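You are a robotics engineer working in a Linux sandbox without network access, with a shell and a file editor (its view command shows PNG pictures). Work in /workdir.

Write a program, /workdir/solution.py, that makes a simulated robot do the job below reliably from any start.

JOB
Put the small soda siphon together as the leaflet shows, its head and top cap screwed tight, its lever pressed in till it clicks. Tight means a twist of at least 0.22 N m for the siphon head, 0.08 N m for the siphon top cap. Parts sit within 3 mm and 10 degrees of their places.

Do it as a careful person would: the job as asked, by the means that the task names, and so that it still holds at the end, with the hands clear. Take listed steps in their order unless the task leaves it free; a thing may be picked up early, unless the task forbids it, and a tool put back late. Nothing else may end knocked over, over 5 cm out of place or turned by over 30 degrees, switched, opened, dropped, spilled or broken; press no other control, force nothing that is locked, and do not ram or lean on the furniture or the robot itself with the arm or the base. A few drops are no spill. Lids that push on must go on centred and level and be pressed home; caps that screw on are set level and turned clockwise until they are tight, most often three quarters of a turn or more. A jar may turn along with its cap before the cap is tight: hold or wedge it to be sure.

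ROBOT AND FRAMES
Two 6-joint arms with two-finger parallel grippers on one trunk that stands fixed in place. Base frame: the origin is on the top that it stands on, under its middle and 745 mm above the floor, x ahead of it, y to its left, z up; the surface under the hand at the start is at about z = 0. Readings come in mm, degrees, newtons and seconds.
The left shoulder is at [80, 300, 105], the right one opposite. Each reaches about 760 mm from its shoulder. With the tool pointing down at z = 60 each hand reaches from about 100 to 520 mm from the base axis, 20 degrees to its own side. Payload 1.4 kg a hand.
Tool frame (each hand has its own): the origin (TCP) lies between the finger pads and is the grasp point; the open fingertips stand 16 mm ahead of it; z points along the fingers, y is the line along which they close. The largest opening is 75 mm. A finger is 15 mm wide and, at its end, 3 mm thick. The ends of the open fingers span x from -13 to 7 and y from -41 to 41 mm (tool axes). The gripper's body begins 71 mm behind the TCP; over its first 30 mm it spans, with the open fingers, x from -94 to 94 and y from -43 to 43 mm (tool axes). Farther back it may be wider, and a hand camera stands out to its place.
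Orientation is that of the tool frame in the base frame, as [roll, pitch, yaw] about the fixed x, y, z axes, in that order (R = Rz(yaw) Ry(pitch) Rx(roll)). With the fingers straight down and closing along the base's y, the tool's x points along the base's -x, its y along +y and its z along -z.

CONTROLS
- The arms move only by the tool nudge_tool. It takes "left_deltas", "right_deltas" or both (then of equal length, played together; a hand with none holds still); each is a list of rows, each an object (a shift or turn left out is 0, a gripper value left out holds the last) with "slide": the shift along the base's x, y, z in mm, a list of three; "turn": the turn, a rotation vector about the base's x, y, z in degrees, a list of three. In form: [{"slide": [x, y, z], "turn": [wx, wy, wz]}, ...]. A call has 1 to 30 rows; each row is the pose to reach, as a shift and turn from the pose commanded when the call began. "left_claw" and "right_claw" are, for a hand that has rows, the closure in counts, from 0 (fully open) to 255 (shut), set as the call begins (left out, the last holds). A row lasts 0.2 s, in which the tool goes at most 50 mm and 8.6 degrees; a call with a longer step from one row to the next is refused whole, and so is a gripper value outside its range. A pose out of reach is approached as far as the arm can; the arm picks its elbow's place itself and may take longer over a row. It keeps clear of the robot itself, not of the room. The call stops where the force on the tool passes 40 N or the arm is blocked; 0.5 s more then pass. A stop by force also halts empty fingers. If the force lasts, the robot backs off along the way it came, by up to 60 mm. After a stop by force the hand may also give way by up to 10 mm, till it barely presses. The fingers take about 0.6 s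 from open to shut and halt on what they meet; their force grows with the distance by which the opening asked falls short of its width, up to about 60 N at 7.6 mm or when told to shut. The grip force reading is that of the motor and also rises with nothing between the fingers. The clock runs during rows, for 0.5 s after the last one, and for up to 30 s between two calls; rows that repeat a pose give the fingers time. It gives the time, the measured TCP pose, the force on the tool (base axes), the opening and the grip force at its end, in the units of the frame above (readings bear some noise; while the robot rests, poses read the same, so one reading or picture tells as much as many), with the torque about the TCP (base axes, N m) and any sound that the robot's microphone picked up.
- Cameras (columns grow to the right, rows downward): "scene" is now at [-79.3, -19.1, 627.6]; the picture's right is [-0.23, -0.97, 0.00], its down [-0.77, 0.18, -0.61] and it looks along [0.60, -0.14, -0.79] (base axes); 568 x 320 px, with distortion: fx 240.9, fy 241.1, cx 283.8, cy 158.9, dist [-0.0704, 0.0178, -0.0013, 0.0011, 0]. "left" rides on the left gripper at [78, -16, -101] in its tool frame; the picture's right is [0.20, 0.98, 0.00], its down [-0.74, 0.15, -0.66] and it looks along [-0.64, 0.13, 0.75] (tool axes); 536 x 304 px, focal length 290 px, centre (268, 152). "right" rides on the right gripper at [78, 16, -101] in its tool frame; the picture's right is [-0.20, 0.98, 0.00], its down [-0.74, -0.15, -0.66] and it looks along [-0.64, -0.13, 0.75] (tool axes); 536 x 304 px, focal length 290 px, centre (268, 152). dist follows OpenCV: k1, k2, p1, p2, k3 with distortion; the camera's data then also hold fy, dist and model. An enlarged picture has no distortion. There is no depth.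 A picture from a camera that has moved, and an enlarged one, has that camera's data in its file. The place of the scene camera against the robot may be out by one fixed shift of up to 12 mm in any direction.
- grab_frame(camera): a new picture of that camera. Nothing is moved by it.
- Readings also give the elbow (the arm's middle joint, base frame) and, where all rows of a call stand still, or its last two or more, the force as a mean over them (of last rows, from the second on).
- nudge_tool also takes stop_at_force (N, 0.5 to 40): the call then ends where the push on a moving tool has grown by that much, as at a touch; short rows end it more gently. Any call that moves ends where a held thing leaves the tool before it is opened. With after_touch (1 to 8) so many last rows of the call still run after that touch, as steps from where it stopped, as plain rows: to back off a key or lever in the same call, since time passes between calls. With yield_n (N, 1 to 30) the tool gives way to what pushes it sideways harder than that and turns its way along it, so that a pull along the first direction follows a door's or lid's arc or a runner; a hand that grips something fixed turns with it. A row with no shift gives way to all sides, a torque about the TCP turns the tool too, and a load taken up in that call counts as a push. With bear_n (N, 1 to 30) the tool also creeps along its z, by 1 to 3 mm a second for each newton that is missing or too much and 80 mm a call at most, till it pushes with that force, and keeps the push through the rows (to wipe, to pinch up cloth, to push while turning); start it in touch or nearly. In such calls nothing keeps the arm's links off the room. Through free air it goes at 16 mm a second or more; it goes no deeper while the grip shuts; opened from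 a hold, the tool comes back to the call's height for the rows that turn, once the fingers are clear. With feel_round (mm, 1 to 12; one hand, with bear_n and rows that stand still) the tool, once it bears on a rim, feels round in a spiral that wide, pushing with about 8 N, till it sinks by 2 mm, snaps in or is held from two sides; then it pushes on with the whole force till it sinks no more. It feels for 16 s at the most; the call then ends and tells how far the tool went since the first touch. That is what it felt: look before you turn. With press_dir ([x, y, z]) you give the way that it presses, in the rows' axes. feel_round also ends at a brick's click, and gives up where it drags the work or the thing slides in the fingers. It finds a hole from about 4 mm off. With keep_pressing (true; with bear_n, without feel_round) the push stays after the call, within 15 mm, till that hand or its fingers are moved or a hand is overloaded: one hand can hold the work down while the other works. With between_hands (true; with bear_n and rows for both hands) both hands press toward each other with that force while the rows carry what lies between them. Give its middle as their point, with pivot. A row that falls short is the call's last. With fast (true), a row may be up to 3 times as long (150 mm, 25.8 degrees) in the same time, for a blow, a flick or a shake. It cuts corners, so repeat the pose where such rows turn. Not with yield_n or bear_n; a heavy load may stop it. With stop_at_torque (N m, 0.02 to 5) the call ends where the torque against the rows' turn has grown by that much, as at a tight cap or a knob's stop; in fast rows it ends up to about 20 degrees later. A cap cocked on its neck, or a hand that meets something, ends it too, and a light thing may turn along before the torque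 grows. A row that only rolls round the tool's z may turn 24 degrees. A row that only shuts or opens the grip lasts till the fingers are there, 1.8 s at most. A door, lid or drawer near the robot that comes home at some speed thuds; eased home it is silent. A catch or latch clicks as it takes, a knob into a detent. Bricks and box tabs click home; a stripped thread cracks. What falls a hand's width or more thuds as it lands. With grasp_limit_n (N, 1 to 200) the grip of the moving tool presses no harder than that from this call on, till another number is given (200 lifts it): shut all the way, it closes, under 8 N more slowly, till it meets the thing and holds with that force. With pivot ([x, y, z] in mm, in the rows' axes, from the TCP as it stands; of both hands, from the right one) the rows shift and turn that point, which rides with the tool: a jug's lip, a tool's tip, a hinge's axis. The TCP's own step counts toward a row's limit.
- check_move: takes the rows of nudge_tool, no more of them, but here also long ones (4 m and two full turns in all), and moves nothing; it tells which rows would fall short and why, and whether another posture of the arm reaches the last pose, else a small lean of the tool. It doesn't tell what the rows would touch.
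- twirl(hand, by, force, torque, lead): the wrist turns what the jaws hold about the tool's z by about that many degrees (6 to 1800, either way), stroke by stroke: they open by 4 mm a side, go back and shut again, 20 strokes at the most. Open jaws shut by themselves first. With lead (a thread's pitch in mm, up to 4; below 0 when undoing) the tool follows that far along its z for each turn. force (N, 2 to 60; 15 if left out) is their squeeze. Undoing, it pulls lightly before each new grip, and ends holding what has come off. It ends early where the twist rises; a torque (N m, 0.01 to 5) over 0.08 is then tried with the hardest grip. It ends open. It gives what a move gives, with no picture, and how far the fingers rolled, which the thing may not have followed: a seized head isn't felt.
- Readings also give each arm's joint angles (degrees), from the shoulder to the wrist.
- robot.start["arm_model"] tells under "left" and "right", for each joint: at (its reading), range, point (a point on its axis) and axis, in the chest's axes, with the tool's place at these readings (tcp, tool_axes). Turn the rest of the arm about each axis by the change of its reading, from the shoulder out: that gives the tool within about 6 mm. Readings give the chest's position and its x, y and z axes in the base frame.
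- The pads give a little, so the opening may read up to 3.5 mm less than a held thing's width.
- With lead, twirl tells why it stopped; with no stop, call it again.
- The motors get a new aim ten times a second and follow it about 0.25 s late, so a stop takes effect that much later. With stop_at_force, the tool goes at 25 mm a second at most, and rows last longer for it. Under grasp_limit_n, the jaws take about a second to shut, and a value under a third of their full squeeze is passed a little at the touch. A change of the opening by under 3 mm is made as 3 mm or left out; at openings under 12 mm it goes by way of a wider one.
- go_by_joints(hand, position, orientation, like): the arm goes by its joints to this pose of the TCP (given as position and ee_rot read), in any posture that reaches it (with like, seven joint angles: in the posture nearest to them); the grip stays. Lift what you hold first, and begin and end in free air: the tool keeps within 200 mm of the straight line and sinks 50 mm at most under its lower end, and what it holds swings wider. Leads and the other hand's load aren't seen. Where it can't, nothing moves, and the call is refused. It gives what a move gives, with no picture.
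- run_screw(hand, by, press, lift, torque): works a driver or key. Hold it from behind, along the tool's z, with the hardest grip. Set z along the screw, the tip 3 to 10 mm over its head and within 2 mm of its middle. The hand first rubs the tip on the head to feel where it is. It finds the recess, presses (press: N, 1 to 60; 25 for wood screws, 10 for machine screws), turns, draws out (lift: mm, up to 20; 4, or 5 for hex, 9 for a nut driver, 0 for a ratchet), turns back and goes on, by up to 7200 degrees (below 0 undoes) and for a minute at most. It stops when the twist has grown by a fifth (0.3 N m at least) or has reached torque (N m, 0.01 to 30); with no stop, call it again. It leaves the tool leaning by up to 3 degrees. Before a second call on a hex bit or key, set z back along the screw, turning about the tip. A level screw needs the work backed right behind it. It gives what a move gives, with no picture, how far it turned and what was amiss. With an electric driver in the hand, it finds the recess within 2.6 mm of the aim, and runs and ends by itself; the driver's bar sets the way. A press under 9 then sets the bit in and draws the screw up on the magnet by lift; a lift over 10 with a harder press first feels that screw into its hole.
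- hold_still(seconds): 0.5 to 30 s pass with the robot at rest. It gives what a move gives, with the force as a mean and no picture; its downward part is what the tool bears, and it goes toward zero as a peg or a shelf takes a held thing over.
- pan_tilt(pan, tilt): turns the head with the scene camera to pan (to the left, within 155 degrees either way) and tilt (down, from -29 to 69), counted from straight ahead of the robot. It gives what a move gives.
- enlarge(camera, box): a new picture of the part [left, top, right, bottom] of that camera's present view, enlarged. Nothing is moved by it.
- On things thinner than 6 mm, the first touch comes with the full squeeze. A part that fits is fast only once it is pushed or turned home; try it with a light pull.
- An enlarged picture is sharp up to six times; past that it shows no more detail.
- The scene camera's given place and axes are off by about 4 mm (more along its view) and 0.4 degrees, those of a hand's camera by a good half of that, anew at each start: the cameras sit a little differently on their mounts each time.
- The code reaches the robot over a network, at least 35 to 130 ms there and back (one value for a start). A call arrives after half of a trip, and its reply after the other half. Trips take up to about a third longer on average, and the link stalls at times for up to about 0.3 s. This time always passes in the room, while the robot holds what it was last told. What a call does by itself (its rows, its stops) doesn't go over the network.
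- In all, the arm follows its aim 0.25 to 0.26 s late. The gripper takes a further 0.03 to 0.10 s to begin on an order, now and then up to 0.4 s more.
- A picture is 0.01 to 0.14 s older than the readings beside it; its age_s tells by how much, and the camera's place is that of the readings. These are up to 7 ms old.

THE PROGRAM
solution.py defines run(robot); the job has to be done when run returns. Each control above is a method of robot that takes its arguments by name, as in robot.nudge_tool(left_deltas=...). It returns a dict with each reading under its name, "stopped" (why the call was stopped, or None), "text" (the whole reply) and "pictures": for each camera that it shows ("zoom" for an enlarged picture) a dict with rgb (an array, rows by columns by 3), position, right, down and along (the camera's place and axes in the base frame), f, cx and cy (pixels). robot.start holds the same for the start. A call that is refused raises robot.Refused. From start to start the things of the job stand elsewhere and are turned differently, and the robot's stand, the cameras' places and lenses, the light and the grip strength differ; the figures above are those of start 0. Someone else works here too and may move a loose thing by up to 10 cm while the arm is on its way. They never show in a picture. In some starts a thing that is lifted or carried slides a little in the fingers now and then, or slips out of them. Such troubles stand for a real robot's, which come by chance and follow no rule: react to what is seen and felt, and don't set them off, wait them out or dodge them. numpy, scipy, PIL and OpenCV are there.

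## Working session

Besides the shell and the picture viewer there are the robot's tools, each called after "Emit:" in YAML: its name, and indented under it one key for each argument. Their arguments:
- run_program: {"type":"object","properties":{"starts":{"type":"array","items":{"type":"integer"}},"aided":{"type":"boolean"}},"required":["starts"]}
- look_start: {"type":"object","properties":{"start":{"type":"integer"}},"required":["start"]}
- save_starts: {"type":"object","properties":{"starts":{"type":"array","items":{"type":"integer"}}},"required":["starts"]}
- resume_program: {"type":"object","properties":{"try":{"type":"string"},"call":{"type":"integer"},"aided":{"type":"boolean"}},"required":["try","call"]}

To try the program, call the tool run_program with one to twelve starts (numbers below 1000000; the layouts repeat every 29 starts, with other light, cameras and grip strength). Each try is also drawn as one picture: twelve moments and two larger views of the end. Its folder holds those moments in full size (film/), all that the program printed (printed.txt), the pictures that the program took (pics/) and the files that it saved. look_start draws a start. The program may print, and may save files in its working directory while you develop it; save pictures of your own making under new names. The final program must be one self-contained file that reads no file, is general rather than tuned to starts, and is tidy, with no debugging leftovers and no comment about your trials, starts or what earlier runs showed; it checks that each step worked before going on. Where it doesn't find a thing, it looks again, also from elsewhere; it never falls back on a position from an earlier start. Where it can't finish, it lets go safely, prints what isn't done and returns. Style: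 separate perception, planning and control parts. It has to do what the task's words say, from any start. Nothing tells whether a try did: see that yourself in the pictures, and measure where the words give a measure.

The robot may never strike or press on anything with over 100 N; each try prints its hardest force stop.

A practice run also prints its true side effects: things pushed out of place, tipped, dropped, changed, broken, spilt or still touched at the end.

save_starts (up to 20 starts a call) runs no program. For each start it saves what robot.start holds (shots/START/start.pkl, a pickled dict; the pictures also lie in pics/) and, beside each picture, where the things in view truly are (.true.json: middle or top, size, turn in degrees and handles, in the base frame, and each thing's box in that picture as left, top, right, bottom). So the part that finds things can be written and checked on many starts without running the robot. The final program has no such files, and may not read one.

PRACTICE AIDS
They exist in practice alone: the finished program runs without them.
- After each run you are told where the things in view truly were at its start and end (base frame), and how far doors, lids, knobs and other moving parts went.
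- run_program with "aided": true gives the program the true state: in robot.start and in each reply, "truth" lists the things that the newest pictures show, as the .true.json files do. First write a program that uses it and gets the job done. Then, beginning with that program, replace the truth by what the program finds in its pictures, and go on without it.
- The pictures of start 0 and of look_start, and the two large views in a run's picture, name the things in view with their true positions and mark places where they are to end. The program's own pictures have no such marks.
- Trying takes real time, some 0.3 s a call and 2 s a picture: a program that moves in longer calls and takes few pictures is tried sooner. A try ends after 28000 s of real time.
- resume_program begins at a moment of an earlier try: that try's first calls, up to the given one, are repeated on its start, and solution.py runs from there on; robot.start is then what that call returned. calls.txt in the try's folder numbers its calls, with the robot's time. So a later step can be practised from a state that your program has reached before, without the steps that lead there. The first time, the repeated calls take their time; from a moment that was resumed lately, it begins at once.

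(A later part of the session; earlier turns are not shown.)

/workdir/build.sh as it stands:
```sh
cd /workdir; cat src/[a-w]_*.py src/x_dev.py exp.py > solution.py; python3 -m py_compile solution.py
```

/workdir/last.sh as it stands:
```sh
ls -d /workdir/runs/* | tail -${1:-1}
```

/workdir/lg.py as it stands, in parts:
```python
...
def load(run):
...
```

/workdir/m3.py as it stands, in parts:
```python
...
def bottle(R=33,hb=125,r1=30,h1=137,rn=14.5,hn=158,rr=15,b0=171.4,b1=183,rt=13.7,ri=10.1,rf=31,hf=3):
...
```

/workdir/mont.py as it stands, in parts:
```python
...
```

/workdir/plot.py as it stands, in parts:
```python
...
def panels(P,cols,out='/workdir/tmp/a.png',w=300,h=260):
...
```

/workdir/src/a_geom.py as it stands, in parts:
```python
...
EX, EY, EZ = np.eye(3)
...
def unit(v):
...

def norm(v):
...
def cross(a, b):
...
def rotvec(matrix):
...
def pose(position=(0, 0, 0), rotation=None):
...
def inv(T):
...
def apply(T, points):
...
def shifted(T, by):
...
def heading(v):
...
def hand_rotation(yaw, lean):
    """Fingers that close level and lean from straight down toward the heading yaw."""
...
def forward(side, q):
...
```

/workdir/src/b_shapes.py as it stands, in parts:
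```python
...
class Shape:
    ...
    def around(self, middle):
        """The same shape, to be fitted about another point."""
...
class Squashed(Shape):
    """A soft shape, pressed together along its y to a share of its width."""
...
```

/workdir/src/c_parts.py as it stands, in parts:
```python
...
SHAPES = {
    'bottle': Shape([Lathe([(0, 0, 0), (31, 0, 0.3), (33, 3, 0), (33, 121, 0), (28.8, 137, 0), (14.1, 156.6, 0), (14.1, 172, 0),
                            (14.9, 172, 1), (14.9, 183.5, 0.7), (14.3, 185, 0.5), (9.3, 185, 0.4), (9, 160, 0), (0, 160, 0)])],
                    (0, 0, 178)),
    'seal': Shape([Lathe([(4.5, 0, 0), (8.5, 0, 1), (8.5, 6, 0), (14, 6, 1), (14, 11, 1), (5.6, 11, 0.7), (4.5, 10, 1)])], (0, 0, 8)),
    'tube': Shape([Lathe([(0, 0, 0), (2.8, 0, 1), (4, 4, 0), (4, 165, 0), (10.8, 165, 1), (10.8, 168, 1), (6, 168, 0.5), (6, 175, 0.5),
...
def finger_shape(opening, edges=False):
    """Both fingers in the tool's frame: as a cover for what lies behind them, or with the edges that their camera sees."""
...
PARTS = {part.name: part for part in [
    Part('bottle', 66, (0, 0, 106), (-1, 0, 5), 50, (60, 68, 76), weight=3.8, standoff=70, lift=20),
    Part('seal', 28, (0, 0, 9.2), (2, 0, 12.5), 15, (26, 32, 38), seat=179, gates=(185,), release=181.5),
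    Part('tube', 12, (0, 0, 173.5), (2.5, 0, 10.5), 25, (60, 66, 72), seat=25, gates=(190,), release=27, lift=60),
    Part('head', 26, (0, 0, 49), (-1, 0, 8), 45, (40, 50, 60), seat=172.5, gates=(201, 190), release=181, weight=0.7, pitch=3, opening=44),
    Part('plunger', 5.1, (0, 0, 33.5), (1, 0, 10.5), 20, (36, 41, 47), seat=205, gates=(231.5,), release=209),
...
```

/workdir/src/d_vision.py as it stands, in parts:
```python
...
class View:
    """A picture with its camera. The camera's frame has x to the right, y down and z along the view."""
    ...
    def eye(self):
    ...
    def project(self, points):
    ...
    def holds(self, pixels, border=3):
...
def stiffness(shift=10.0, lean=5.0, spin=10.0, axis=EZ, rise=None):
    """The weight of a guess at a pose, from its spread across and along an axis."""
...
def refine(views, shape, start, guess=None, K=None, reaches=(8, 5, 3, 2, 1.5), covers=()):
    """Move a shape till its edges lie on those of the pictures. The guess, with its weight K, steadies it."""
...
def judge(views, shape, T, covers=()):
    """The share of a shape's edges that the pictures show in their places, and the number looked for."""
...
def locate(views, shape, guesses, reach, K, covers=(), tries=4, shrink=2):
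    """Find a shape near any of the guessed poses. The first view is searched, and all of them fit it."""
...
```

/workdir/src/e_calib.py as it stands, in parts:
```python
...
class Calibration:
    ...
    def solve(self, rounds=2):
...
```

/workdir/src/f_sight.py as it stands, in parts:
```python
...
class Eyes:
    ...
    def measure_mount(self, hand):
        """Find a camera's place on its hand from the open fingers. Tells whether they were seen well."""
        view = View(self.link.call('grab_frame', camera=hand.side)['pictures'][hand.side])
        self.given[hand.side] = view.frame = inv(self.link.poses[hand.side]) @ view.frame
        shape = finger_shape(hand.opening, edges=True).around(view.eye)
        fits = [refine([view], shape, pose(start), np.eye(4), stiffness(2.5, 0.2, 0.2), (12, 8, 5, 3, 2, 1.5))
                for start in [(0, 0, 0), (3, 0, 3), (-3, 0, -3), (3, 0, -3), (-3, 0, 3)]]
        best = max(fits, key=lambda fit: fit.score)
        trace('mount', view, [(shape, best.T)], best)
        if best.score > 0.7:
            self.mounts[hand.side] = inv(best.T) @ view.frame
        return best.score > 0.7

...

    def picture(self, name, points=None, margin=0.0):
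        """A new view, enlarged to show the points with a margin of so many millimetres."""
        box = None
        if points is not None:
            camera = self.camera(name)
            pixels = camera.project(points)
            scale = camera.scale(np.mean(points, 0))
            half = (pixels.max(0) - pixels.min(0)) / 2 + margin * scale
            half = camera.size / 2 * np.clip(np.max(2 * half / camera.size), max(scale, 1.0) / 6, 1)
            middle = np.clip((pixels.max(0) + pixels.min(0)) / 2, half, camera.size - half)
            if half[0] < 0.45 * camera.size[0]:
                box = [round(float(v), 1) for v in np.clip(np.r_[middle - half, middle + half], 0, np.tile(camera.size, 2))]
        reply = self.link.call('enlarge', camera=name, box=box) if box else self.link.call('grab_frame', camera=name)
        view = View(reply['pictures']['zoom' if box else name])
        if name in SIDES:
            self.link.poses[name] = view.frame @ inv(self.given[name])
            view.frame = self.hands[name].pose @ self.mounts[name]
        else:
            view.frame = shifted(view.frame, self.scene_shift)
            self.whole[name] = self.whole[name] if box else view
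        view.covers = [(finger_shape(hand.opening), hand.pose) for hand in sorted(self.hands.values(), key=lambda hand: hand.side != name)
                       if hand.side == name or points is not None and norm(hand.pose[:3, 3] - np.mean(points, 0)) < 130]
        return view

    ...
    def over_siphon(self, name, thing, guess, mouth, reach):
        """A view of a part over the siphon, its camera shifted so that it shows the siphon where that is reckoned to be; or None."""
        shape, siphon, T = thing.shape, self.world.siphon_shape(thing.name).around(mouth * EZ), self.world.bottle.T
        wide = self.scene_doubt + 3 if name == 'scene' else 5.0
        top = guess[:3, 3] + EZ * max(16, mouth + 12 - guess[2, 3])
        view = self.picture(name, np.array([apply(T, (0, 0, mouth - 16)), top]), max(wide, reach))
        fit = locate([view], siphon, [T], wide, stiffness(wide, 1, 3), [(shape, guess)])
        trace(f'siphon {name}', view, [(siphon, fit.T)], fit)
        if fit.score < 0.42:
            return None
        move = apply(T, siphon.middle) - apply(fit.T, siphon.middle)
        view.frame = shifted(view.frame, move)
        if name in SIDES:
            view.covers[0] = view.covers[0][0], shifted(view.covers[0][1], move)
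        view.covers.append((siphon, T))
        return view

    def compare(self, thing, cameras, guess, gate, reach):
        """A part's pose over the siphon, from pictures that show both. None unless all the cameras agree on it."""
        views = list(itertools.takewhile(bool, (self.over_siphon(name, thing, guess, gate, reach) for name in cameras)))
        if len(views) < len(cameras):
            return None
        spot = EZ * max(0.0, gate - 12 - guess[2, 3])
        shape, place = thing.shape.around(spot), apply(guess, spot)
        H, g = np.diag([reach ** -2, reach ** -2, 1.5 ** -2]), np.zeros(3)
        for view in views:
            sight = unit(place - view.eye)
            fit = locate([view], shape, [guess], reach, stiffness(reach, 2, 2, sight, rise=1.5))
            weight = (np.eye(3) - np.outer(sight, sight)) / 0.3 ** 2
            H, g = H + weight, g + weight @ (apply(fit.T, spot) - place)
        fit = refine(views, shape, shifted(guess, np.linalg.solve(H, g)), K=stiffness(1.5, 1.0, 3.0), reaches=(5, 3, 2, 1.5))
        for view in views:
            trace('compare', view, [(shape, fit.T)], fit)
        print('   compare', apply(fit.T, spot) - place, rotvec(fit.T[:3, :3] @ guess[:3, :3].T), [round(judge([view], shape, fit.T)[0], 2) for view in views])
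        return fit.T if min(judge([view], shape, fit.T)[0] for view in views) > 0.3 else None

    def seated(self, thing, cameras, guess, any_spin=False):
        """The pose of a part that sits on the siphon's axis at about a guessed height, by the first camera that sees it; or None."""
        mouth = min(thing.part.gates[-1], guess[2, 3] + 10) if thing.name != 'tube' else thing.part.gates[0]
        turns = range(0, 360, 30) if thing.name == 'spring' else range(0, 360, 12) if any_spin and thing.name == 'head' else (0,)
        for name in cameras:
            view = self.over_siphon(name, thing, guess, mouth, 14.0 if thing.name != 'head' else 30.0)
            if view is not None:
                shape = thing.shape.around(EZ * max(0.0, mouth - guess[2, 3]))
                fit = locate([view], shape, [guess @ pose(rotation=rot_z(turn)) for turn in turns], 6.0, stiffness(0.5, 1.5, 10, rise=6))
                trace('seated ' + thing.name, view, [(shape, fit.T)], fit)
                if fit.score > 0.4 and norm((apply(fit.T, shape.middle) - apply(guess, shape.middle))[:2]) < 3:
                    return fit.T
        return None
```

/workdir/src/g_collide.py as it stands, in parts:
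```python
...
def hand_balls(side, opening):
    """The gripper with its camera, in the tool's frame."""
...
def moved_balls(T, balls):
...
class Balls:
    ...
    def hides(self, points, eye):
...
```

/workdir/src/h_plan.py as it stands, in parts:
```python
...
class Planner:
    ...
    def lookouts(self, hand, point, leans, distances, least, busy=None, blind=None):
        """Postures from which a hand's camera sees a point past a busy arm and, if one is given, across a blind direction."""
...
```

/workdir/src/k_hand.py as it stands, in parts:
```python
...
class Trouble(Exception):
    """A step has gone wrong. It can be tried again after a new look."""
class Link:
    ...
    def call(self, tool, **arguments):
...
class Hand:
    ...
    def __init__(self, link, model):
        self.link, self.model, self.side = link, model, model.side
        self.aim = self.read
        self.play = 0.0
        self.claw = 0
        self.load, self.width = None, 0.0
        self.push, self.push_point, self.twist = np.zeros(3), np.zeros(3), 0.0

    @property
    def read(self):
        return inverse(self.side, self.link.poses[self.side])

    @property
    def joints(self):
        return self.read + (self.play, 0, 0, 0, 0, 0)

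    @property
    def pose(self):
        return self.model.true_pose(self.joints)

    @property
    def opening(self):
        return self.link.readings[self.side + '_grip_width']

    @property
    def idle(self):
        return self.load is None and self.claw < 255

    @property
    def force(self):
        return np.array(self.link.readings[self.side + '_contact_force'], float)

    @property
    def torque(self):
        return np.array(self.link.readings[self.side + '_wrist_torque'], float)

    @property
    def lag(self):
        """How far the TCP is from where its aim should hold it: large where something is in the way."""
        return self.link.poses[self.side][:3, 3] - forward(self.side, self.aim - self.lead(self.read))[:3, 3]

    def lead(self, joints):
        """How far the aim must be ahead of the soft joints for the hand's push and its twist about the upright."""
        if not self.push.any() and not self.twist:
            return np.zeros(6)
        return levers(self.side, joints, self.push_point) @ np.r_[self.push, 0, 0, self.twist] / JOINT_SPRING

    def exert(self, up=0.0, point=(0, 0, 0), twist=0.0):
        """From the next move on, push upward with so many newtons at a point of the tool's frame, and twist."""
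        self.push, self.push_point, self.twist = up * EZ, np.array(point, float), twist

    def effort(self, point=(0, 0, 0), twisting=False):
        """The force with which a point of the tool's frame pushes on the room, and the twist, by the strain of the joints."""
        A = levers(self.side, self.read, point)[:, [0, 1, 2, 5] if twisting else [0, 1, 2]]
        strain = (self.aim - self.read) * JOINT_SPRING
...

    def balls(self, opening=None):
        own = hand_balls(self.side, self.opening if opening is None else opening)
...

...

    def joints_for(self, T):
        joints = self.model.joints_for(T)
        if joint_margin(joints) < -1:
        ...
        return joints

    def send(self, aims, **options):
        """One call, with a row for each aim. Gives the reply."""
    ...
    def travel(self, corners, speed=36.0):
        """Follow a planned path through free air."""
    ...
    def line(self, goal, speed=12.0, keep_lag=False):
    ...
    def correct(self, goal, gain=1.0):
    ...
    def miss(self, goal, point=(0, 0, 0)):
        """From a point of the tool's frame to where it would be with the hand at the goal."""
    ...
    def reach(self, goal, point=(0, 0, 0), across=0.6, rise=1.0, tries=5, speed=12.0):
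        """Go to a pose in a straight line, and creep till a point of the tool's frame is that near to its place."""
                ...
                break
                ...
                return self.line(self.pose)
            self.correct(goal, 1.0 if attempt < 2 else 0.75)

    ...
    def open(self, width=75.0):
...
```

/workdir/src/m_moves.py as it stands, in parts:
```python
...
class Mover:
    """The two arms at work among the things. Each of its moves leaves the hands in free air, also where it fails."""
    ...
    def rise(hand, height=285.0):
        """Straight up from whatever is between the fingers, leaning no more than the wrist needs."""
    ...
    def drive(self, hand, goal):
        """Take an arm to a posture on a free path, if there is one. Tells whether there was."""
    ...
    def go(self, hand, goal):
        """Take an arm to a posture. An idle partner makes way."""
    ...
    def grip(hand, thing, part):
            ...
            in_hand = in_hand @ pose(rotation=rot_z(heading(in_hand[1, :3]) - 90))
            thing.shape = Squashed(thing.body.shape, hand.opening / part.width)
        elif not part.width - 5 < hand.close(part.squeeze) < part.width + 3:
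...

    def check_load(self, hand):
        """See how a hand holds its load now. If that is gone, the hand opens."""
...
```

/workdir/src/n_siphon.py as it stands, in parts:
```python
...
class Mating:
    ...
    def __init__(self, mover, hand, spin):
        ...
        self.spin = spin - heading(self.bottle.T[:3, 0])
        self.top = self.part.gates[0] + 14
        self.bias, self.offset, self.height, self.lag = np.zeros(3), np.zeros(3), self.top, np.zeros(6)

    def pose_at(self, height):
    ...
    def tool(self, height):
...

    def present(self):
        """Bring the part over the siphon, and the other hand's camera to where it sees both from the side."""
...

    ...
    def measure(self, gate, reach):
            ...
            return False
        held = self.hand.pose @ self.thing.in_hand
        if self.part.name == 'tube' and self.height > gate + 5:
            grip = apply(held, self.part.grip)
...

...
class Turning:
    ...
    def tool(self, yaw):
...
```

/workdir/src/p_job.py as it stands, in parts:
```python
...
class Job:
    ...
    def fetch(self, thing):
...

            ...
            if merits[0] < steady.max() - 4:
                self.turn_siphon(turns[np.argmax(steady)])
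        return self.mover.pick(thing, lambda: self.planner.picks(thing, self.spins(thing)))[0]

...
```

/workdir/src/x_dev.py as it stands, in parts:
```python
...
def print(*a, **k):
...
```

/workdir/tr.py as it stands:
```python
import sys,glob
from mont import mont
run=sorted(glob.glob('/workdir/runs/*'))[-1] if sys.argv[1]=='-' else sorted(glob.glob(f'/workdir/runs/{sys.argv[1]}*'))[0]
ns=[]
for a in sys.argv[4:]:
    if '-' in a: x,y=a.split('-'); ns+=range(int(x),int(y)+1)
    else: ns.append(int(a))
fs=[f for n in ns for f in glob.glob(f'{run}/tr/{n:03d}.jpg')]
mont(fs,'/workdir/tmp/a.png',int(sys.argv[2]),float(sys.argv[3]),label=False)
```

```bash
cd /workdir && cat > lib.py <<'E'
import glob, pickle, os, numpy as np
_src = ''.join(open(f).read() for f in sorted(glob.glob('/workdir/src/[a-w]_*.py')))
exec(_src)
np.set_printoptions(precision=2, suppress=True, linewidth=200)
def trace(*a, **k): pass
def rundir(r='-'): return sorted(glob.glob('/workdir/runs/*'))[-1] if r == '-' else sorted(glob.glob(f'/workdir/runs/{r}*'))[0]
def log(r='-'):
    out = []
    with open(rundir(r) + '/log.pkl', 'rb') as f:
        while True:
            try: out.append(pickle.load(f))
            except EOFError: return out
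def tview(r, n):
    d = pickle.load(open(f'{rundir(r)}/tr/{n:03d}.pkl', 'rb'))
    v = View(dict(rgb=d['rgb'], f=d['f'][0], fy=d['f'][1], cx=d['centre'][0] + .5, cy=d['centre'][1] + .5, dist=d['dist']), d['frame'])
    return v, d
E
cat > t1.py <<'E'
from lib import *
L = log('039')
for e in L:
    if 66 < e['t'] < 100 and e['side']=='right':
        P = lambda q: forward(e['side'], q)[:3,3]
        print(e['t'], len(e['aims']), 'start', P(e['q0']), 'aim', P(e['aims'][-1]), 'end', P(e['q']), 'jl', e['aims'][-1]-e['q'])
for n in (21,22):
    v, d = tview('039', n)
    v.covers = [(finger_shape(24.1), d['covers'][0])]
    for r in (0.86, 0.9, 0.93, 0.96, 1.0):
        sh = Squashed(SHAPES['seal'], r)
        f = refine([v], sh, d['fit'][1], K=stiffness(5,1.5,5))
        print(n, r, round(f.score,2), apply(inv(d['covers'][0]) @ f.T, PARTS['seal'].grip))
E
python3 t1.py
```

```text
69.1 4 start [331.1  62.8 229.3] aim [332.18  65.52 221.67] end [331.2  66.4 219.7] jl [-0.27 -0.24  0.02 -0.11 -0.31 -0.1 ]
69.8 1 start [331.2  66.4 219.7] aim [332.95  64.79 223.64] end [332.8  65.2 220.5] jl [-0.01 -0.39  0.02 -0.15  0.06 -0.14]
70.6 1 start [332.8  65.2 220.5] aim [333.03  64.59 224.81] end [332.9  65.1 221. ] jl [ 0.08 -0.45 -0.03 -0.13  0.32 -0.2 ]
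72.7 2 start [334.12  65.56 221.33] aim [330.25  62.15 218.52] end [329.8  60.7 220.6] jl [ 0.09  0.61 -0.49  0.24  0.01 -0.18]
73.4 1 start [329.8  60.7 220.6] aim [330.34  63.84 216.42] end [329.4  63.1 216.8] jl [-0.04  0.66 -0.96  0.61 -0.03 -0.06]
74.2 1 start [329.4  63.1 216.8] aim [330.49  63.4  218.13] end [330.1  63.  218. ] jl [-0.04  0.62 -1.05  0.8  -0.07  0.04]
74.9 1 start [330.1  63.  218. ] aim [330.46  62.87 218.52] end [330.1  62.7 218. ] jl [-0.07  0.65 -1.21  0.97 -0.09  0.13]
75.8 1 start [330.1  62.7 218. ] aim [330.55  62.46 218.91] end [331.2  62.8 220.1] jl [ 0.03  0.25 -0.25  0.45 -0.06 -0.15]
76.5 1 start [331.2  62.8 220.1] aim [330.36  61.58 217.74] end [331.1  62.7 220.3] jl [-0.05 -0.02  0.44  0.07 -0.17 -0.22]
78.4 1 start [332.43  63.12 220.57] aim [328.62  60.73 215.26] end [329.5  61.5 213.8] jl [ 0.03 -0.24  0.01  0.17 -0.06 -0.25]
79.2 1 start [329.5  61.5 213.8] aim [328.8   62.29 219.58] end [329.3  62.9 219. ] jl [ 0.02 -0.26  0.26 -0.08  0.01 -0.13]
79.9 1 start [329.3  62.9 219. ] aim [329.08  62.43 218.92] end [330.3  62.4 220. ] jl [ 0.17 -0.19  0.48 -0.2   0.12 -0.01]
80.7 1 start [330.3  62.4 220. ] aim [329.35  62.39 217.51] end [329.3  62.9 218.5] jl [-0.   -0.04  0.24 -0.06  0.11 -0.02]
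82.6 1 start [330.86  63.3  218.77] aim [327.84  61.23 217.56] end [328.2  61.6 214.5] jl [ 0.   -0.56  0.29 -0.34  0.01  0.06]
83.5 1 start [328.2  61.6 214.5] aim [329.    61.81 221.98] end [328.2  62.  218.2] jl [-0.14 -0.37 -0.09 -0.23 -0.12 -0.02]
84.3 1 start [328.2  62.  218.2] aim [329.89  61.96 222.52] end [329.4  61.4 218.3] jl [-0.06 -0.19 -0.45 -0.02 -0.15 -0.01]
85.0 1 start [329.4  61.4 218.3] aim [330.74  61.91 222.98] end [330.1  62.2 222.6] jl [-0.11 -0.13  0.16 -0.21 -0.06  0.06]
85.8 1 start [330.1  62.2 222.6] aim [331.24  61.13 220.21] end [331.   61.8 220.1] jl [-0.09  0.03 -0.11  0.18  0.    0.13]
87.7 1 start [332.19  62.24 220.67] aim [329.47  60.36 218.11] end [329.8  60.8 214.9] jl [ 0.04 -0.2  -0.37  0.28  0.1  -0.09]
88.5 1 start [329.8  60.8 214.9] aim [328.8   61.97 221.83] end [329.7  61.4 218.1] jl [ 0.25 -0.24 -0.37  0.13  0.29 -0.11]
89.2 1 start [329.7  61.4 218.1] aim [328.29  62.82 222.23] end [329.   62.2 219.7] jl [ 0.23 -0.21 -0.15 -0.03  0.25 -0.14]
89.9 1 start [329.   62.2 219.7] aim [328.32  63.07 221.42] end [328.1  62.9 219.5] jl [ 0.02 -0.28  0.12 -0.28  0.04 -0.18]
90.7 1 start [328.1  62.9 219.5] aim [329.02  62.79 220.76] end [328.6  62.6 219.5] jl [-0.06 -0.33  0.37 -0.51 -0.14 -0.24]
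91.5 1 start [328.6  62.6 219.5] aim [329.88  62.4  219.87] end [329.   63.2 218.6] jl [-0.04 -0.24  0.14 -0.18  0.3  -0.01]
92.3 1 start [329.   63.2 218.6] aim [331.3   60.69 219.9 ] end [330.4  61.9 217.2] jl [-0.11 -0.15 -0.34  0.25  0.25  0.13]
93.0 1 start [330.4  61.9 217.2] aim [331.31  60.38 220.96] end [330.6  61.7 217.3] jl [-0.13 -0.08 -0.68  0.55  0.16  0.18]
93.8 1 start [330.6  61.7 217.3] aim [331.17  60.21 221.94] end [330.3  61.5 221.3] jl [-0.17 -0.15  0.08  0.    0.08  0.07]
94.5 1 start [330.3  61.5 221.3] aim [331.24  60.22 219.93] end [330.3  61.4 221.2] jl [-0.19 -0.16  0.5  -0.3  -0.    0.02]
95.7 3 start [330.3  61.4 221.2] aim [331.29  60.37 210.82] end [330.2  61.5 212.7] jl [-0.15 -0.13  0.59 -0.39  0.12  0.  ]
96.6 2 start [330.2  61.5 212.7] aim [329.51  62.02 212.7 ] end [329.2  62.1 212.9] jl [-0.05  0.02  0.02 -0.04 -0.03 -0.04]
97.6 1 start [329.2  62.1 212.9] aim [329.51  62.02 212.7 ] end [329.6  61.8 212.9] jl [ 0.01  0.02  0.02 -0.03 -0.06 -0.08]
99.1 5 start [329.6  61.8 212.9] aim [319.55  44.64 241.67] end [320.   45.8 237.3] jl [-0.05 -0.42 -0.29  0.22 -0.03 -0.1 ]
21 0.86 0.62 [5.36 0.48 6.12]
21 0.9 0.83 [3.19 0.04 9.37]
21 0.93 0.89 [ 1.74 -0.25 11.57]
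21 0.96 0.68 [ 1.83 -0.1  11.41]
21 1.0 0.61 [-0.83 -0.66 15.37]
22 0.86 0.57 [5.87 0.53 5.23]
22 0.9 0.75 [3.27 0.02 9.28]
22 0.93 0.8 [ 1.69 -0.25 11.69]
22 0.96 0.63 [ 1.73 -0.18 11.61]
22 1.0 0.48 [ 2.09 -0.44 11.03]
```

```bash
cd /workdir && cat > ed.py <<'E'
def sub(f, a, b, n=1):
    p = '/workdir/src/' + f + '.py'; s = open(p).read()
    assert s.count(a) >= 1 and (n == 0 or s.count(a) == n), (f, a[:60], s.count(a))
    open(p, 'w').write(s.replace(a, b))
def cut(f, a, b, new):
    """replace from the start of a up to (not including) b; b=None: to the end"""
    p = '/workdir/src/' + f + '.py'; s = open(p).read()
    assert s.count(a) == 1, (f, a[:60], s.count(a))
    i = s.index(a); j = len(s) if b is None else s.index(b, i + 1)
    open(p, 'w').write(s[:i] + new + s[j:])
E
cat > e1.py <<'E'
from ed import *
sub('f_sight', "        self.given[hand.side] = view.frame = inv(self.link.poses[hand.side]) @ view.frame\n", "        view.frame = self.given[hand.side]\n")
sub('m_moves', "hand.opening / part.width)", "(hand.opening + 1.8) / part.width)")
sub('f_sight', "    def picture(self, name,", '''    def commands(self, name, point):
        """Whether a camera has a point in view, with no arm in between."""
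        camera = self.camera(name)
        arms = [hand.arm_balls(bare=True) for hand in self.hands.values() if hand.side != name]
        return camera.holds(camera.project(point), 8) and not Balls(np.vstack(arms)).hides(point[None], camera.eye)[0]

    def picture(self, name,''')
sub('f_sight', "        wide = self.scene_doubt + 3 if name", "        if not self.commands(name, apply(T, (0, 0, mouth - 4))):\n            return None\n        wide = self.scene_doubt + 3 if name")
cut('f_sight', "    def compare(self", "    def seated(self", '''    def compare(self, thing, views, guess, gate, reach):
        """A part's pose over the siphon, from the first two of some views that agree on it from different sides; or None."""
        spot = EZ * max(0.0, gate - 12 - guess[2, 3])
        shape, place, earlier = thing.shape.around(spot), apply(guess, spot), []
        for view in filter(None, views):
            sight = unit(place - view.eye)
            fit = locate([view], shape, [guess], reach, stiffness(reach, 2, 2, sight, rise=1.5))
            trace('single', view, [(shape, fit.T)], fit)
            if fit.score < 0.3:
                continue
            weight = (np.eye(3) - np.outer(sight, sight)) / 0.3 ** 2
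            pull = weight @ (apply(fit.T, spot) - place)
            for first, first_sight, first_weight, first_pull in earlier:
                if norm(cross(sight, first_sight)) > 0.5:
                    move = np.linalg.solve(weight + first_weight + np.diag([reach, reach, 1.5]) ** 2 * 0 + np.diag([reach ** -2, reach ** -2, 1.5 ** -2]), pull + first_pull)
                    fit = refine([first, view], shape, shifted(guess, move), K=stiffness(1.5, 1.0, 3.0), reaches=(5, 3, 2, 1.5))
                    scores = [judge([one], shape, fit.T)[0] for one in (first, view)]
                    print('   compare', apply(fit.T, spot) - place, rotvec(fit.T[:3, :3] @ guess[:3, :3].T), np.array(scores))
                    if min(scores) > 0.3:
                        return fit.T
            earlier.append((view, sight, weight, pull))
        return None

'''.replace(" + np.diag([reach, reach, 1.5]) ** 2 * 0", ""))
cut('k_hand', "    def balls(self, opening", "    def joints_for(self", '''    def balls(self, bare=False):
        """The balls of the hand and, unless it is taken bare, of its load."""
        own = hand_balls(self.side, self.opening)
        return own if bare or self.load is None else np.vstack([own, moved_balls(self.load.in_hand, self.load.body.balls)])

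    def arm_balls(self, joints=None, bare=False):
        """The balls of the whole arm as it stands, or in some postures."""
        centres, radii = arm_balls(self.model, self.joints if joints is None else joints, self.balls(bare))
        return np.c_[centres.reshape(-1, 3), np.tile(radii, len(centres))]

''')
sub('k_hand', "            self.correct(goal, 1.0 if attempt < 2 else 0.75)", "            self.correct(shifted(goal, -EZ * np.clip(miss[2], -rise / 2, rise / 2)), 1.0 if attempt < 2 else 0.75)")
cut('n_siphon', "    def present(self", "        held = self.hand.pose @ self.thing.in_hand\n", '''    @property
    def mouth(self):
        return self.pose_at(self.part.gates[0])[:3, 3]

    def present(self):
        """Bring the part over the siphon, and the other hand's camera to where it sees both from the side."""
        mover, eyes, hand = self.mover, self.eyes, self.hand
        mover.go(hand, hand.joints_for(self.tool(self.top)))
        mover.check_load(hand)
        cameras = [name for name in self.cameras if name != self.watcher.side and eyes.commands(name, self.mouth)]
        seen = hand.side in cameras and eyes.sight(hand, self.bottle)
        if not (self.post_watcher(*cameras[:1]) and eyes.sight(self.watcher, self.bottle) or seen):
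            self.bottle.suspect = True
            raise Trouble('the bottle is not where it was')

    def post_watcher(self, camera=None):
        """Take the other hand to a lookout across the view of a camera. Tells whether there is one."""
        hand, watcher = self.hand, self.watcher
        busy = hand.arm_balls(np.array([hand.joints_for(self.tool(z)) for z in np.linspace(self.top, self.part.release, 4)]))
        blind = camera and heading(self.mouth - self.eyes.camera(camera).eye)
        for lookout in self.mover.planner.lookouts(watcher, self.mouth + 3 * EZ, (30, 45, 60), (185, 215), 10, busy, blind)[:3]:
            watcher.open()
            if self.mover.drive(watcher, lookout.plan):
                return True
        return False

    def hover(self, height, across=0.3):
        hand = self.hand
        hand.reach(self.tool(height), self.thing.in_hand[:3, 3], across=across, rise=2.0)
        self.height, self.lag = height, hand.aim - hand.joints - hand.lead(hand.joints)

    def views(self, gate, reach):
        """Views of the part over a gate. If the cameras as they stand are not enough, the watcher goes round."""
        for name in self.cameras:
            yield self.eyes.over_siphon(name, self.thing, self.held, gate, reach)
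        if self.post_watcher(self.watcher.side):
            yield self.eyes.over_siphon(self.watcher.side, self.thing, self.held, gate, reach)

    def measure(self, gate, reach):
        """See from two sides how the part truly hangs over a gate. Tells whether that worked."""
        T = self.eyes.compare(self.thing, self.views(gate, reach), self.held, gate, reach)
        if T is None:
            return False
''')
sub('n_siphon', "        self.top = self.part.gates[0] + 14\n", "        self.top = self.part.gates[0] + 14\n        self.cameras = (hand.side, self.watcher.side, 'scene')[self.part.name == 'tube':]\n")
E
python3 e1.py && grep -n "balls(" src/*.py | grep "hand.balls(.\+)" | head; echo "" > exp.py; sh build.sh
```

```text
src/f_sight.py:136:        fingers = Balls(moved_balls(hand.pose, hand.balls()))
src/g_collide.py:17:def hand_balls(side, opening):
src/h_plan.py:87:        return Space(hand.model, hand.balls() if opening is None else hand_balls(hand.side, opening), obstacles)
src/h_plan.py:237:            centres, radii = arm_balls(hand.model, postures, hand_balls(hand.side, part.opening))
src/h_plan.py:241:                    arm = arm_balls(holder.model, joints, hand_balls(holder.side, 75))
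src/k_hand.py:110:        own = hand_balls(self.side, self.opening)
src/m_moves.py:89:            reach = Balls(moved_balls(thing.T @ grasp.tool, hand.balls()))
```

Emit:
run_program:
  starts: [0]

```text
start 0: the program ran to its end; ended at 147 s after 157 calls; force stops 0; side effects: none; picture: runs/040_start0/film.png
truly, at the start (base frame, mm): small siphon bottle middle [331.0, 57.0, 93.0], turned 171.0 degrees; neck seal middle [259.0, 216.0, 6.0], turned -167.0 degrees; dip tube middle [496.0, -14.0, 100.0], turned -170.0 degrees; valve plunger middle [358.0, -58.0, 19.0], turned -108.0 degrees; valve spring middle [438.0, -229.0, 8.0], turned 137.0 degrees; siphon head middle [396.0, -142.0, 13.0], turned -134.0 degrees; siphon lever middle [205.0, -148.0, 7.0], turned -41.0 degrees; siphon top cap middle [224.0, -15.0, 14.0], turned 165.0 degrees; tube stand middle [496.0, -14.0, 25.0], turned -170.0 degrees; siphon leaflet middle [755.0, -280.0, 133.0], turned -178.0 degrees
truly, at the end (base frame, mm): small siphon bottle middle [331.0, 57.0, 93.0], turned 171.0 degrees; neck seal middle [331.0, 57.0, 185.0], turned 170.0 degrees; dip tube middle [496.0, -14.0, 100.0], turned -170.0 degrees; valve plunger middle [358.0, -58.0, 19.0], turned -108.0 degrees; siphon head middle [396.0, -142.0, 13.0], turned -134.0 degrees; siphon lever middle [205.0, -148.0, 7.0], turned -41.0 degrees; siphon top cap middle [224.0, -15.0, 14.0], turned 165.0 degrees
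Trouble: the grip on the tube failed
Trouble: there is no way to grip the tube
Trouble: there is no way to grip the tube
Trouble: there is no way to grip the tube
Trouble: there is no way to grip the tube
Trouble: there is no way to grip the tube
Not done: put the tube in place; put the head in place; screw the head tight; put the plunger in place; put th
```

```bash
cd /workdir && cut -c1-170 $(sh last.sh)/out.txt | sed -n 13,200p | grep -v "single\|# .. siphon"; python3 tr.py - 3 0.6 13 16 36-42
```

```text
  # 12 sight bottle 0.76 n79 [319.37  70.32 -13.49] axis [ 3.64 -1.69]
  # 13 sight stand 0.47 n244 [495.53 -12.41  -3.51] axis [-1.19 -0.26]
  # 14 sight plunger 0.70 n118 [353.62 -67.61  -3.02] axis [ 1.35 -0.07]
  # 15 sight bottle 0.79 n113 [338.74  73.44   5.95] axis [-1.2  -0.93]
  # 16 sight stand 0.51 n300 [487.22 -10.06   3.94] axis [-0.45 -1.04]
===== STEP 1 stand the bottle between the arms: call 29 clock 35.4 real 18 cpu 5
site [332.03  56.47   0.  ] [332.03  56.47   0.  ]
===== STEP 2 put the seal in place: call 30 clock 37.3 real 20 cpu 6
approach seal right 58 merit 45 lean 32 [69.18 44.41 67.46 32.67 -3.67 -3.68]
  # 17 sight seal 0.89 n188 [262.97 221.05  -0.94] axis [ 0.19 -0.64]
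  # 18 sight seal 0.90 n252 [263.96 220.72  -0.22] axis [ 0.11 -0.4 ]
at grasp t50.3 right p [261.79 215.03  16.91] lag [ 1.27 -0.07 -2.13] E [-0.26 -0.32  0.64  0.09] F [1.1 2.1 0.2] M [-0.04  0.07  0.  ] w 50.0 0.0 None {}
lifted t53.7 right p [260.59 214.67  37.6 ] lag [ 0.09 -1.35 -5.79] E [-0.15 -0.5   1.24 -0.02] F [-4.3 -9.9 -3.9] M [ 0.07 -0.04  0.02] w 24.1 0.5 None {}
  # 19 inspect seal 0.86 n209 [263.55 220.63  19.86] axis [0.36 0.43]
   in hand change [ 0.    0.04 -0.09] [ 1.44 -0.17  0.45]
  gone []
  # 20 inspect seal 0.83 n205 [337.15  59.37 196.67] axis [-0.03  0.01]
   in hand change [-0.06  0.02 -0.07] [-0.15 -0.03  0.25]
  # 21 sight bottle 0.70 n122 [332.76  58.25  -1.78] axis [0.56 0.84]
  # 22 sight bottle 0.76 n95 [326.97  56.55   1.98] axis [0.66 0.64]
   compare [-1.26  1.2   1.46] [ 0.08 -0.3   1.55] [0.76 0.56]
  foot [ -1.42   1.11 196.27] bias [-2.75  0.15  1.28]
   compare [ 1.44 -0.03  0.57] [ 0.1   0.68 -0.54] [0.84 0.76]
  foot [  1.82   0.18 188.45] bias [-2.66 -0.5   1.35]
   compare [2.23 0.83 0.42] [ 1.22 -1.78 -0.79] [0.83 0.77]
  foot [  2.02   0.64 189.41] bias [-2.14 -0.86  1.37]
   compare [1.43 1.58 0.4 ] [-0.05 -0.16  0.38] [0.81 0.8 ]
  foot [  1.38   1.81 189.32] bias [-2.33 -0.42  1.36]
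  hover foot [  0.19   0.14 187.29]
descend 181.5 foot [ -0.22  -0.27 183.52] t76.0 right p [329.58  54.12 200.44] lag [-0.   -0.16  6.21] E [ 0.33  0.81 -1.63  0.  ] F [1.  2.  4.6] M [-0.1   0.   -0.06] w
   compare [1.76 0.61 0.65] [ 1.78 -1.06 -0.23] [0.79 0.75]
  foot [  1.67   0.69 190.14] bias [-2.25 -0.92  1.64]
   compare [1.32 1.55 0.44] [-0.05  0.02  0.33] [0.78 0.82]
  foot [  1.64   2.08 185.38] bias [-2.51 -0.62  1.61]
   compare [1.67 1.14 0.72] [ 0.18 -0.03 -0.03] [0.8  0.72]
  foot [  1.71   1.92 190.01] bias [-2.19 -0.51  1.97]
  hover foot [  0.03   0.1  187.26]
descend 181.5 foot [  0.05  -0.24 183.87] t94.6 right p [330.    54.74 200.32] lag [ 1.05 -0.88  4.07] E [-0.33  0.14 -1.12  0.02] F [-1.1 -1.4  0.9] M [-0.07  0.   -0.01
   compare [1.39 0.69 0.47] [ 3.76 -1.4   0.99] [0.73 0.58]
  foot [  1.86   0.56 187.87] bias [-2.53 -0.84  2.28]
   compare [1.97 1.19 0.41] [ 0.28 -0.16 -0.91] [0.73 0.71]
  foot [  1.89   0.76 189.36] bias [-1.41 -0.55  2.24]
   compare [ 1.16  0.93 -0.9 ] [-0.15 -0.38 -0.31] [0.65 0.58]
  foot [  0.99   1.26 187.53] bias [-1.24 -0.61  1.95]
  hover foot [ -0.5   -0.91 186.37]
descend 181.5 foot [ -0.65  -0.37 183.4 ] t111.7 right p [328.97  55.81 200.13] lag [-1.02  0.35  6.  ] E [-0.02  0.   -1.71  0.01] F [-3.5 -4.2  0.7] M [-0.18  0.05 -0.0
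  # 64 seated seal 0.88 n231 [329.67  57.97 179.22] axis [ 0.11 -0.1 ]
seated seal (array([-0.22, -0.37,  0.22]), array([ 0.11, -0.1 ]))
===== STEP 3 put the tube in place: call 123 clock 116.8 real 83 cpu 18
approach tube right 36 merit 46 lean 60 [34.85 10.23 95.62 11.07  4.14  4.05]
  # 65 sight tube 0.64 n98 [493.85 -17.4   12.03] axis [-0.05  0.53]
  # 66 sight tube 0.56 n128 [483.67 -23.26  11.44] axis [2.95 2.47]
at grasp t127.2 right p [484.61 -19.54 188.72] lag [-0.65  0.17 -4.21] E [-0.66 -0.55  0.69  0.01] F [-0.1  0.2 -0.8] M [ 0.02 -0.01  0.03] w 34.2 0.1 None {}
bad grip t129.3 right p [484.96 -20.67 190.83] lag [-0.35 -0.93 -2.11] E [-0.08  0.16  0.2   0.  ] F [-0.4 -0.7  0. ] M [ 0.    0.   -0.02] w 20.2 22.4 None {}
Trouble: the grip on the tube failed
  gone ['tube']
  # 67 examine tube c1.00 0.53 n96 [700.81 -17.53   3.6 ] axis [-57.23   0.94]
Trouble: there is no way to grip the tube
  gone []
Trouble: there is no way to grip the tube
  gone []
Trouble: there is no way to grip the tube
  gone []
Trouble: there is no way to grip the tube
  gone []
Trouble: there is no way to grip the tube
Not done: put the tube in place; put the head in place; screw the head tight; put the plunger in place; put the lever in place; put the spring in place; put the cap in pl
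```

View /workdir/tmp/a.png

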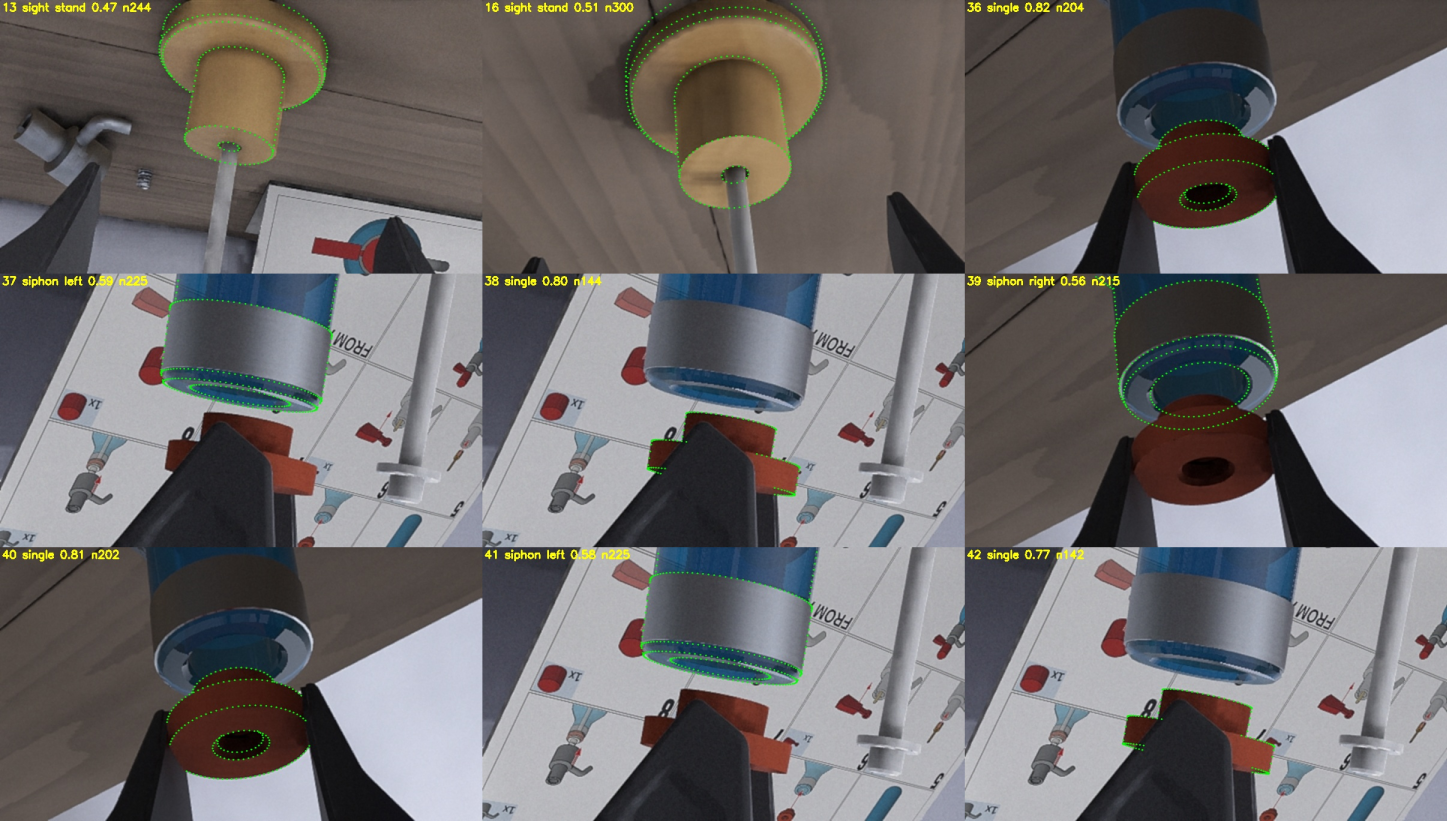

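```bash
cd /workdir && grep -n "JOINT_\(SPRING\|FRICTION\) =" src/*.py; sed -n '/^def read_pose/,/^def [a-z]*[^e](/p' src/a_geom.py | head -20; cat plot.py | head -30; cat > t1.py <<'E'
from lib import *
import cv2
L = log('039') + log('040')
im = np.full((620, 1260, 3), 255, np.uint8)
for j in range(6):
    ox, oy = 210 + 420 * (j % 3), 155 + 310 * (j // 3)
    cv2.line(im, (ox - 200, oy), (ox + 200, oy), (180,)*3); cv2.line(im, (ox, oy - 150), (ox, oy + 150), (180,)*3)
    cv2.line(im, (ox - 150, oy + 150), (ox + 150, oy - 150), (200,)*3)
    for e in L:
        if len(e['aims']) == 1 and not e['o'] and e['load'] != 'head':
            x = (e['aims'][-1] - e['q0'])[j]; y = (e['q'] - e['q0'])[j]
            cv2.circle(im, (int(ox + 100 * x), int(oy - 100 * y)), 2, (255, 0, 0), -1)
cv2.imwrite('tmp/a.png', im)
E
python3 t1.py
```

```text
src/a_geom.py:139:JOINT_SPRING = np.radians([80.0, 80.0, 80.0, 10.0, 10.0, 10.0])
src/a_geom.py:140:JOINT_FRICTION = np.array([0.3, 0.45, 0.45, 0.05, 0.04, 0.04])
def read_pose(side, reply):
    return pose(reply[side + '_position'], Rotation.from_euler('xyz', reply[side + '_ee_rot'], degrees=True).as_matrix())
import cv2,numpy as np
def panels(P,cols,out='/workdir/tmp/a.png',w=300,h=260):
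    rows=(len(P)+cols-1)//cols; im=np.full((rows*h,cols*w,3),255,np.uint8)
    C=[(0,0,220),(220,60,0),(0,160,0),(0,0,0),(200,0,200),(0,160,220)]
    for i,(title,series) in enumerate(P):
        ox,oy=(i%cols)*w,(i//cols)*h; A=np.vstack([np.array(s,float).reshape(-1,2) for s in series]); lo,hi=A.min(0),A.max(0); pad=(hi-lo)*.05+1e-6; lo-=pad; hi+=pad
        f=lambda p:(int(ox+35+(p[0]-lo[0])/(hi[0]-lo[0])*(w-40)),int(oy+h-20-(p[1]-lo[1])/(hi[1]-lo[1])*(h-40)))
        for ax in (0,1):
            st=10**np.floor(np.log10((hi-lo)[ax]/3)); st*= 1 if (hi-lo)[ax]/st<7 else 2 if (hi-lo)[ax]/st<14 else 5
            for v in np.arange(np.ceil(lo[ax]/st)*st,hi[ax],st):
                a,b=(f((v,lo[1])),f((v,hi[1]))) if ax==0 else (f((lo[0],v)),f((hi[0],v)))
                cv2.line(im,a,b,(150,)*3 if abs(v)<1e-9 else (225,)*3); cv2.putText(im,f'{v:.3g}' if abs(v)>1e-9 else '0',(a[0]-8,a[1]+13) if ax==0 else (ox+2,a[1]+4),0,.33,(0,0,0),1,cv2.LINE_AA)
        for s,c in zip(series,C*5):
            for p in np.array(s,float).reshape(-1,2): cv2.circle(im,f(p),2,c,-1,cv2.LINE_AA)
        cv2.putText(im,title,(ox+35,oy+13),0,.42,(0,0,0),1,cv2.LINE_AA)
    cv2.imwrite(out,im)
```

View /workdir/tmp/a.png

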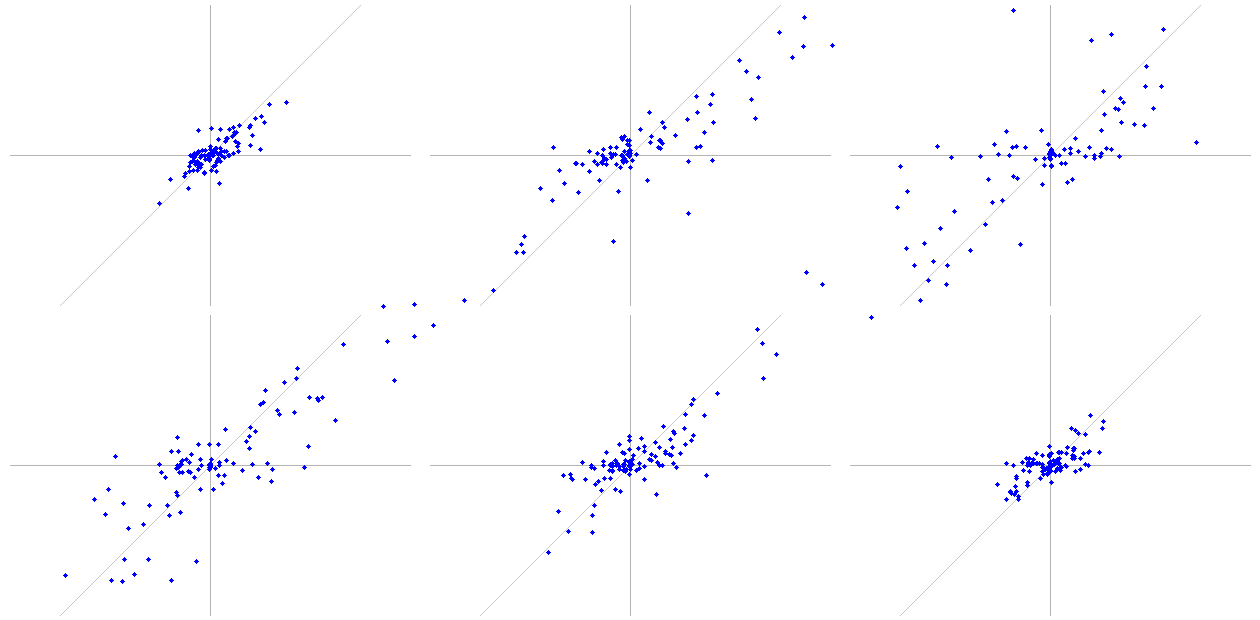

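```bash
cd /workdir && cat > exp.py <<'E'
def run(robot):
    m = Mover(robot); h = m.hands['right']; link = m.link
    m.rise(h)
    T0 = pose((330, -40, 230), hand_rotation(50, 38))
    h.travel([h.joints, h.joints_for(T0)])
    def rel():
        v = View(link.call('grab_frame', camera='right')['pictures']['right'])
        return (v.frame @ inv(m.eyes.given['right']))[:3, 3]
    for k in range(4):
        h.send([h.joints_for(shifted(T0, (3 * (k % 2), 4 * (k // 2), 2 * k)))])
        a = link.poses['right'][:3, 3]; ja = link.readings['right_joint angles']; b = rel(); link.call('hold_still', seconds=0.5); c = link.poses['right'][:3, 3]; d = rel(); link.call('hold_still', seconds=2)
        print('read', a, 'pic', b - a, 'hold', c - a, 'pic', d - a, 'hold', link.poses['right'][:3, 3] - a, ja, h.read)
    out = []
    q0 = h.joints_for(T0)
    for j in range(6):
        h.send([q0 + 2]); h.send([q0]); rec = []
        for s in list(np.arange(0, 1.6, 0.12)) + list(np.arange(1.56, -0.9, -0.12)):
            h.send([q0 + s * np.eye(6)[j]]); rec.append((s, *(h.read - q0), *link.readings['right_joint angles']))
        out.append(rec)
    pickle.dump(out, open('ramp.pkl', 'wb'))
E
sh build.sh
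```

```text
(no output)
```

Emit:
run_program:
  starts: [0]

```text
start 0: the program ran to its end; ended at 189 s after 244 calls; force stops 0; side effects: none; picture: runs/041_start0/film.png
truly, at the start (base frame, mm): small siphon bottle middle [331.0, 57.0, 93.0], turned 171.0 degrees; neck seal middle [259.0, 216.0, 6.0], turned -167.0 degrees; dip tube middle [496.0, -14.0, 100.0], turned -170.0 degrees; valve plunger middle [358.0, -58.0, 19.0], turned -108.0 degrees; valve spring middle [438.0, -229.0, 8.0], turned 137.0 degrees; siphon head middle [396.0, -142.0, 13.0], turned -134.0 degrees; siphon lever middle [205.0, -148.0, 7.0], turned -41.0 degrees; siphon top cap middle [224.0, -15.0, 14.0], turned 165.0 degrees; tube stand middle [496.0, -14.0, 25.0], turned -170.0 degrees; siphon leaflet middle [755.0, -280.0, 133.0], turned -178.0 degrees
truly, at the end (base frame, mm): small siphon bottle middle [331.0, 57.0, 93.0], turned 171.0 degrees; neck seal middle [259.0, 216.0, 6.0], turned -167.0 degrees; dip tube middle [496.0, -14.0, 100.0], turned -170.0 degrees; valve plunger middle [358.0, -58.0, 19.0], turned -108.0 degrees; siphon head middle [396.0, -142.0, 13.0], turned -134.0 degrees; siphon lever middle [205.0, -148.0, 7.0], turned -41.0 degrees; siphon top cap middle [224.0, -15.0, 14.0], turned 165.0 degrees; tube stand middle [496.0, -14.0, 25.0], turned -170.0 degrees
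```

```bash
cd /workdir && cat $(sh last.sh)/out.txt; cat > t1.py <<'E'
from lib import *
from plot import panels
R = pickle.load(open(rundir() + '/ramp.pkl', 'rb'))
panels([(f'j{j}', [np.array(r)[:, [0, 1 + k]] for k in range(6)]) for j, r in enumerate(R)], 3, w=420, h=330)
E
python3 t1.py
```

```text
read [333.  -41.3 235. ] pic [1.73 0.72 0.21] hold [0. 0. 0.] pic [1.72 0.73 0.21] hold [0. 0. 0.] [41.8, 0.6, 0.0, 84.3, 56.8, 84.6, -6.0] [41.78  0.63 84.28 56.81 -5.41 -6.06]
read [335.  -41.3 237. ] pic [1.54 0.64 0.48] hold [0. 0. 0.] pic [1.55 0.63 0.5 ] hold [0.1 0.  0.1] [41.5, 0.8, 0.0, 83.7, 56.9, 84.4, -6.4] [41.56  0.83 83.71 56.89 -5.5  -6.36]
read [332.2 -37.2 239.7] pic [1.42 1.19 0.31] hold [ 0.   0.  -0.1] pic [1.39 1.23 0.33] hold [0.  0.1 0. ] [42.4, 1.1, 0.0, 82.8, 57.4, 84.7, -5.9] [42.32  1.11 82.86 57.35 -5.42 -5.99]
read [333.9 -36.7 242.5] pic [1.54 0.95 0.31] hold [ 0.4 -0.1  0.4] pic [2.01 0.88 0.62] hold [ 0.5 -0.1  0.4] [42.2, 1.7, 0.0, 81.6, 58.1, 84.6, -6.0] [42.13  1.76 81.41 58.14 -5.42 -5.98]
```

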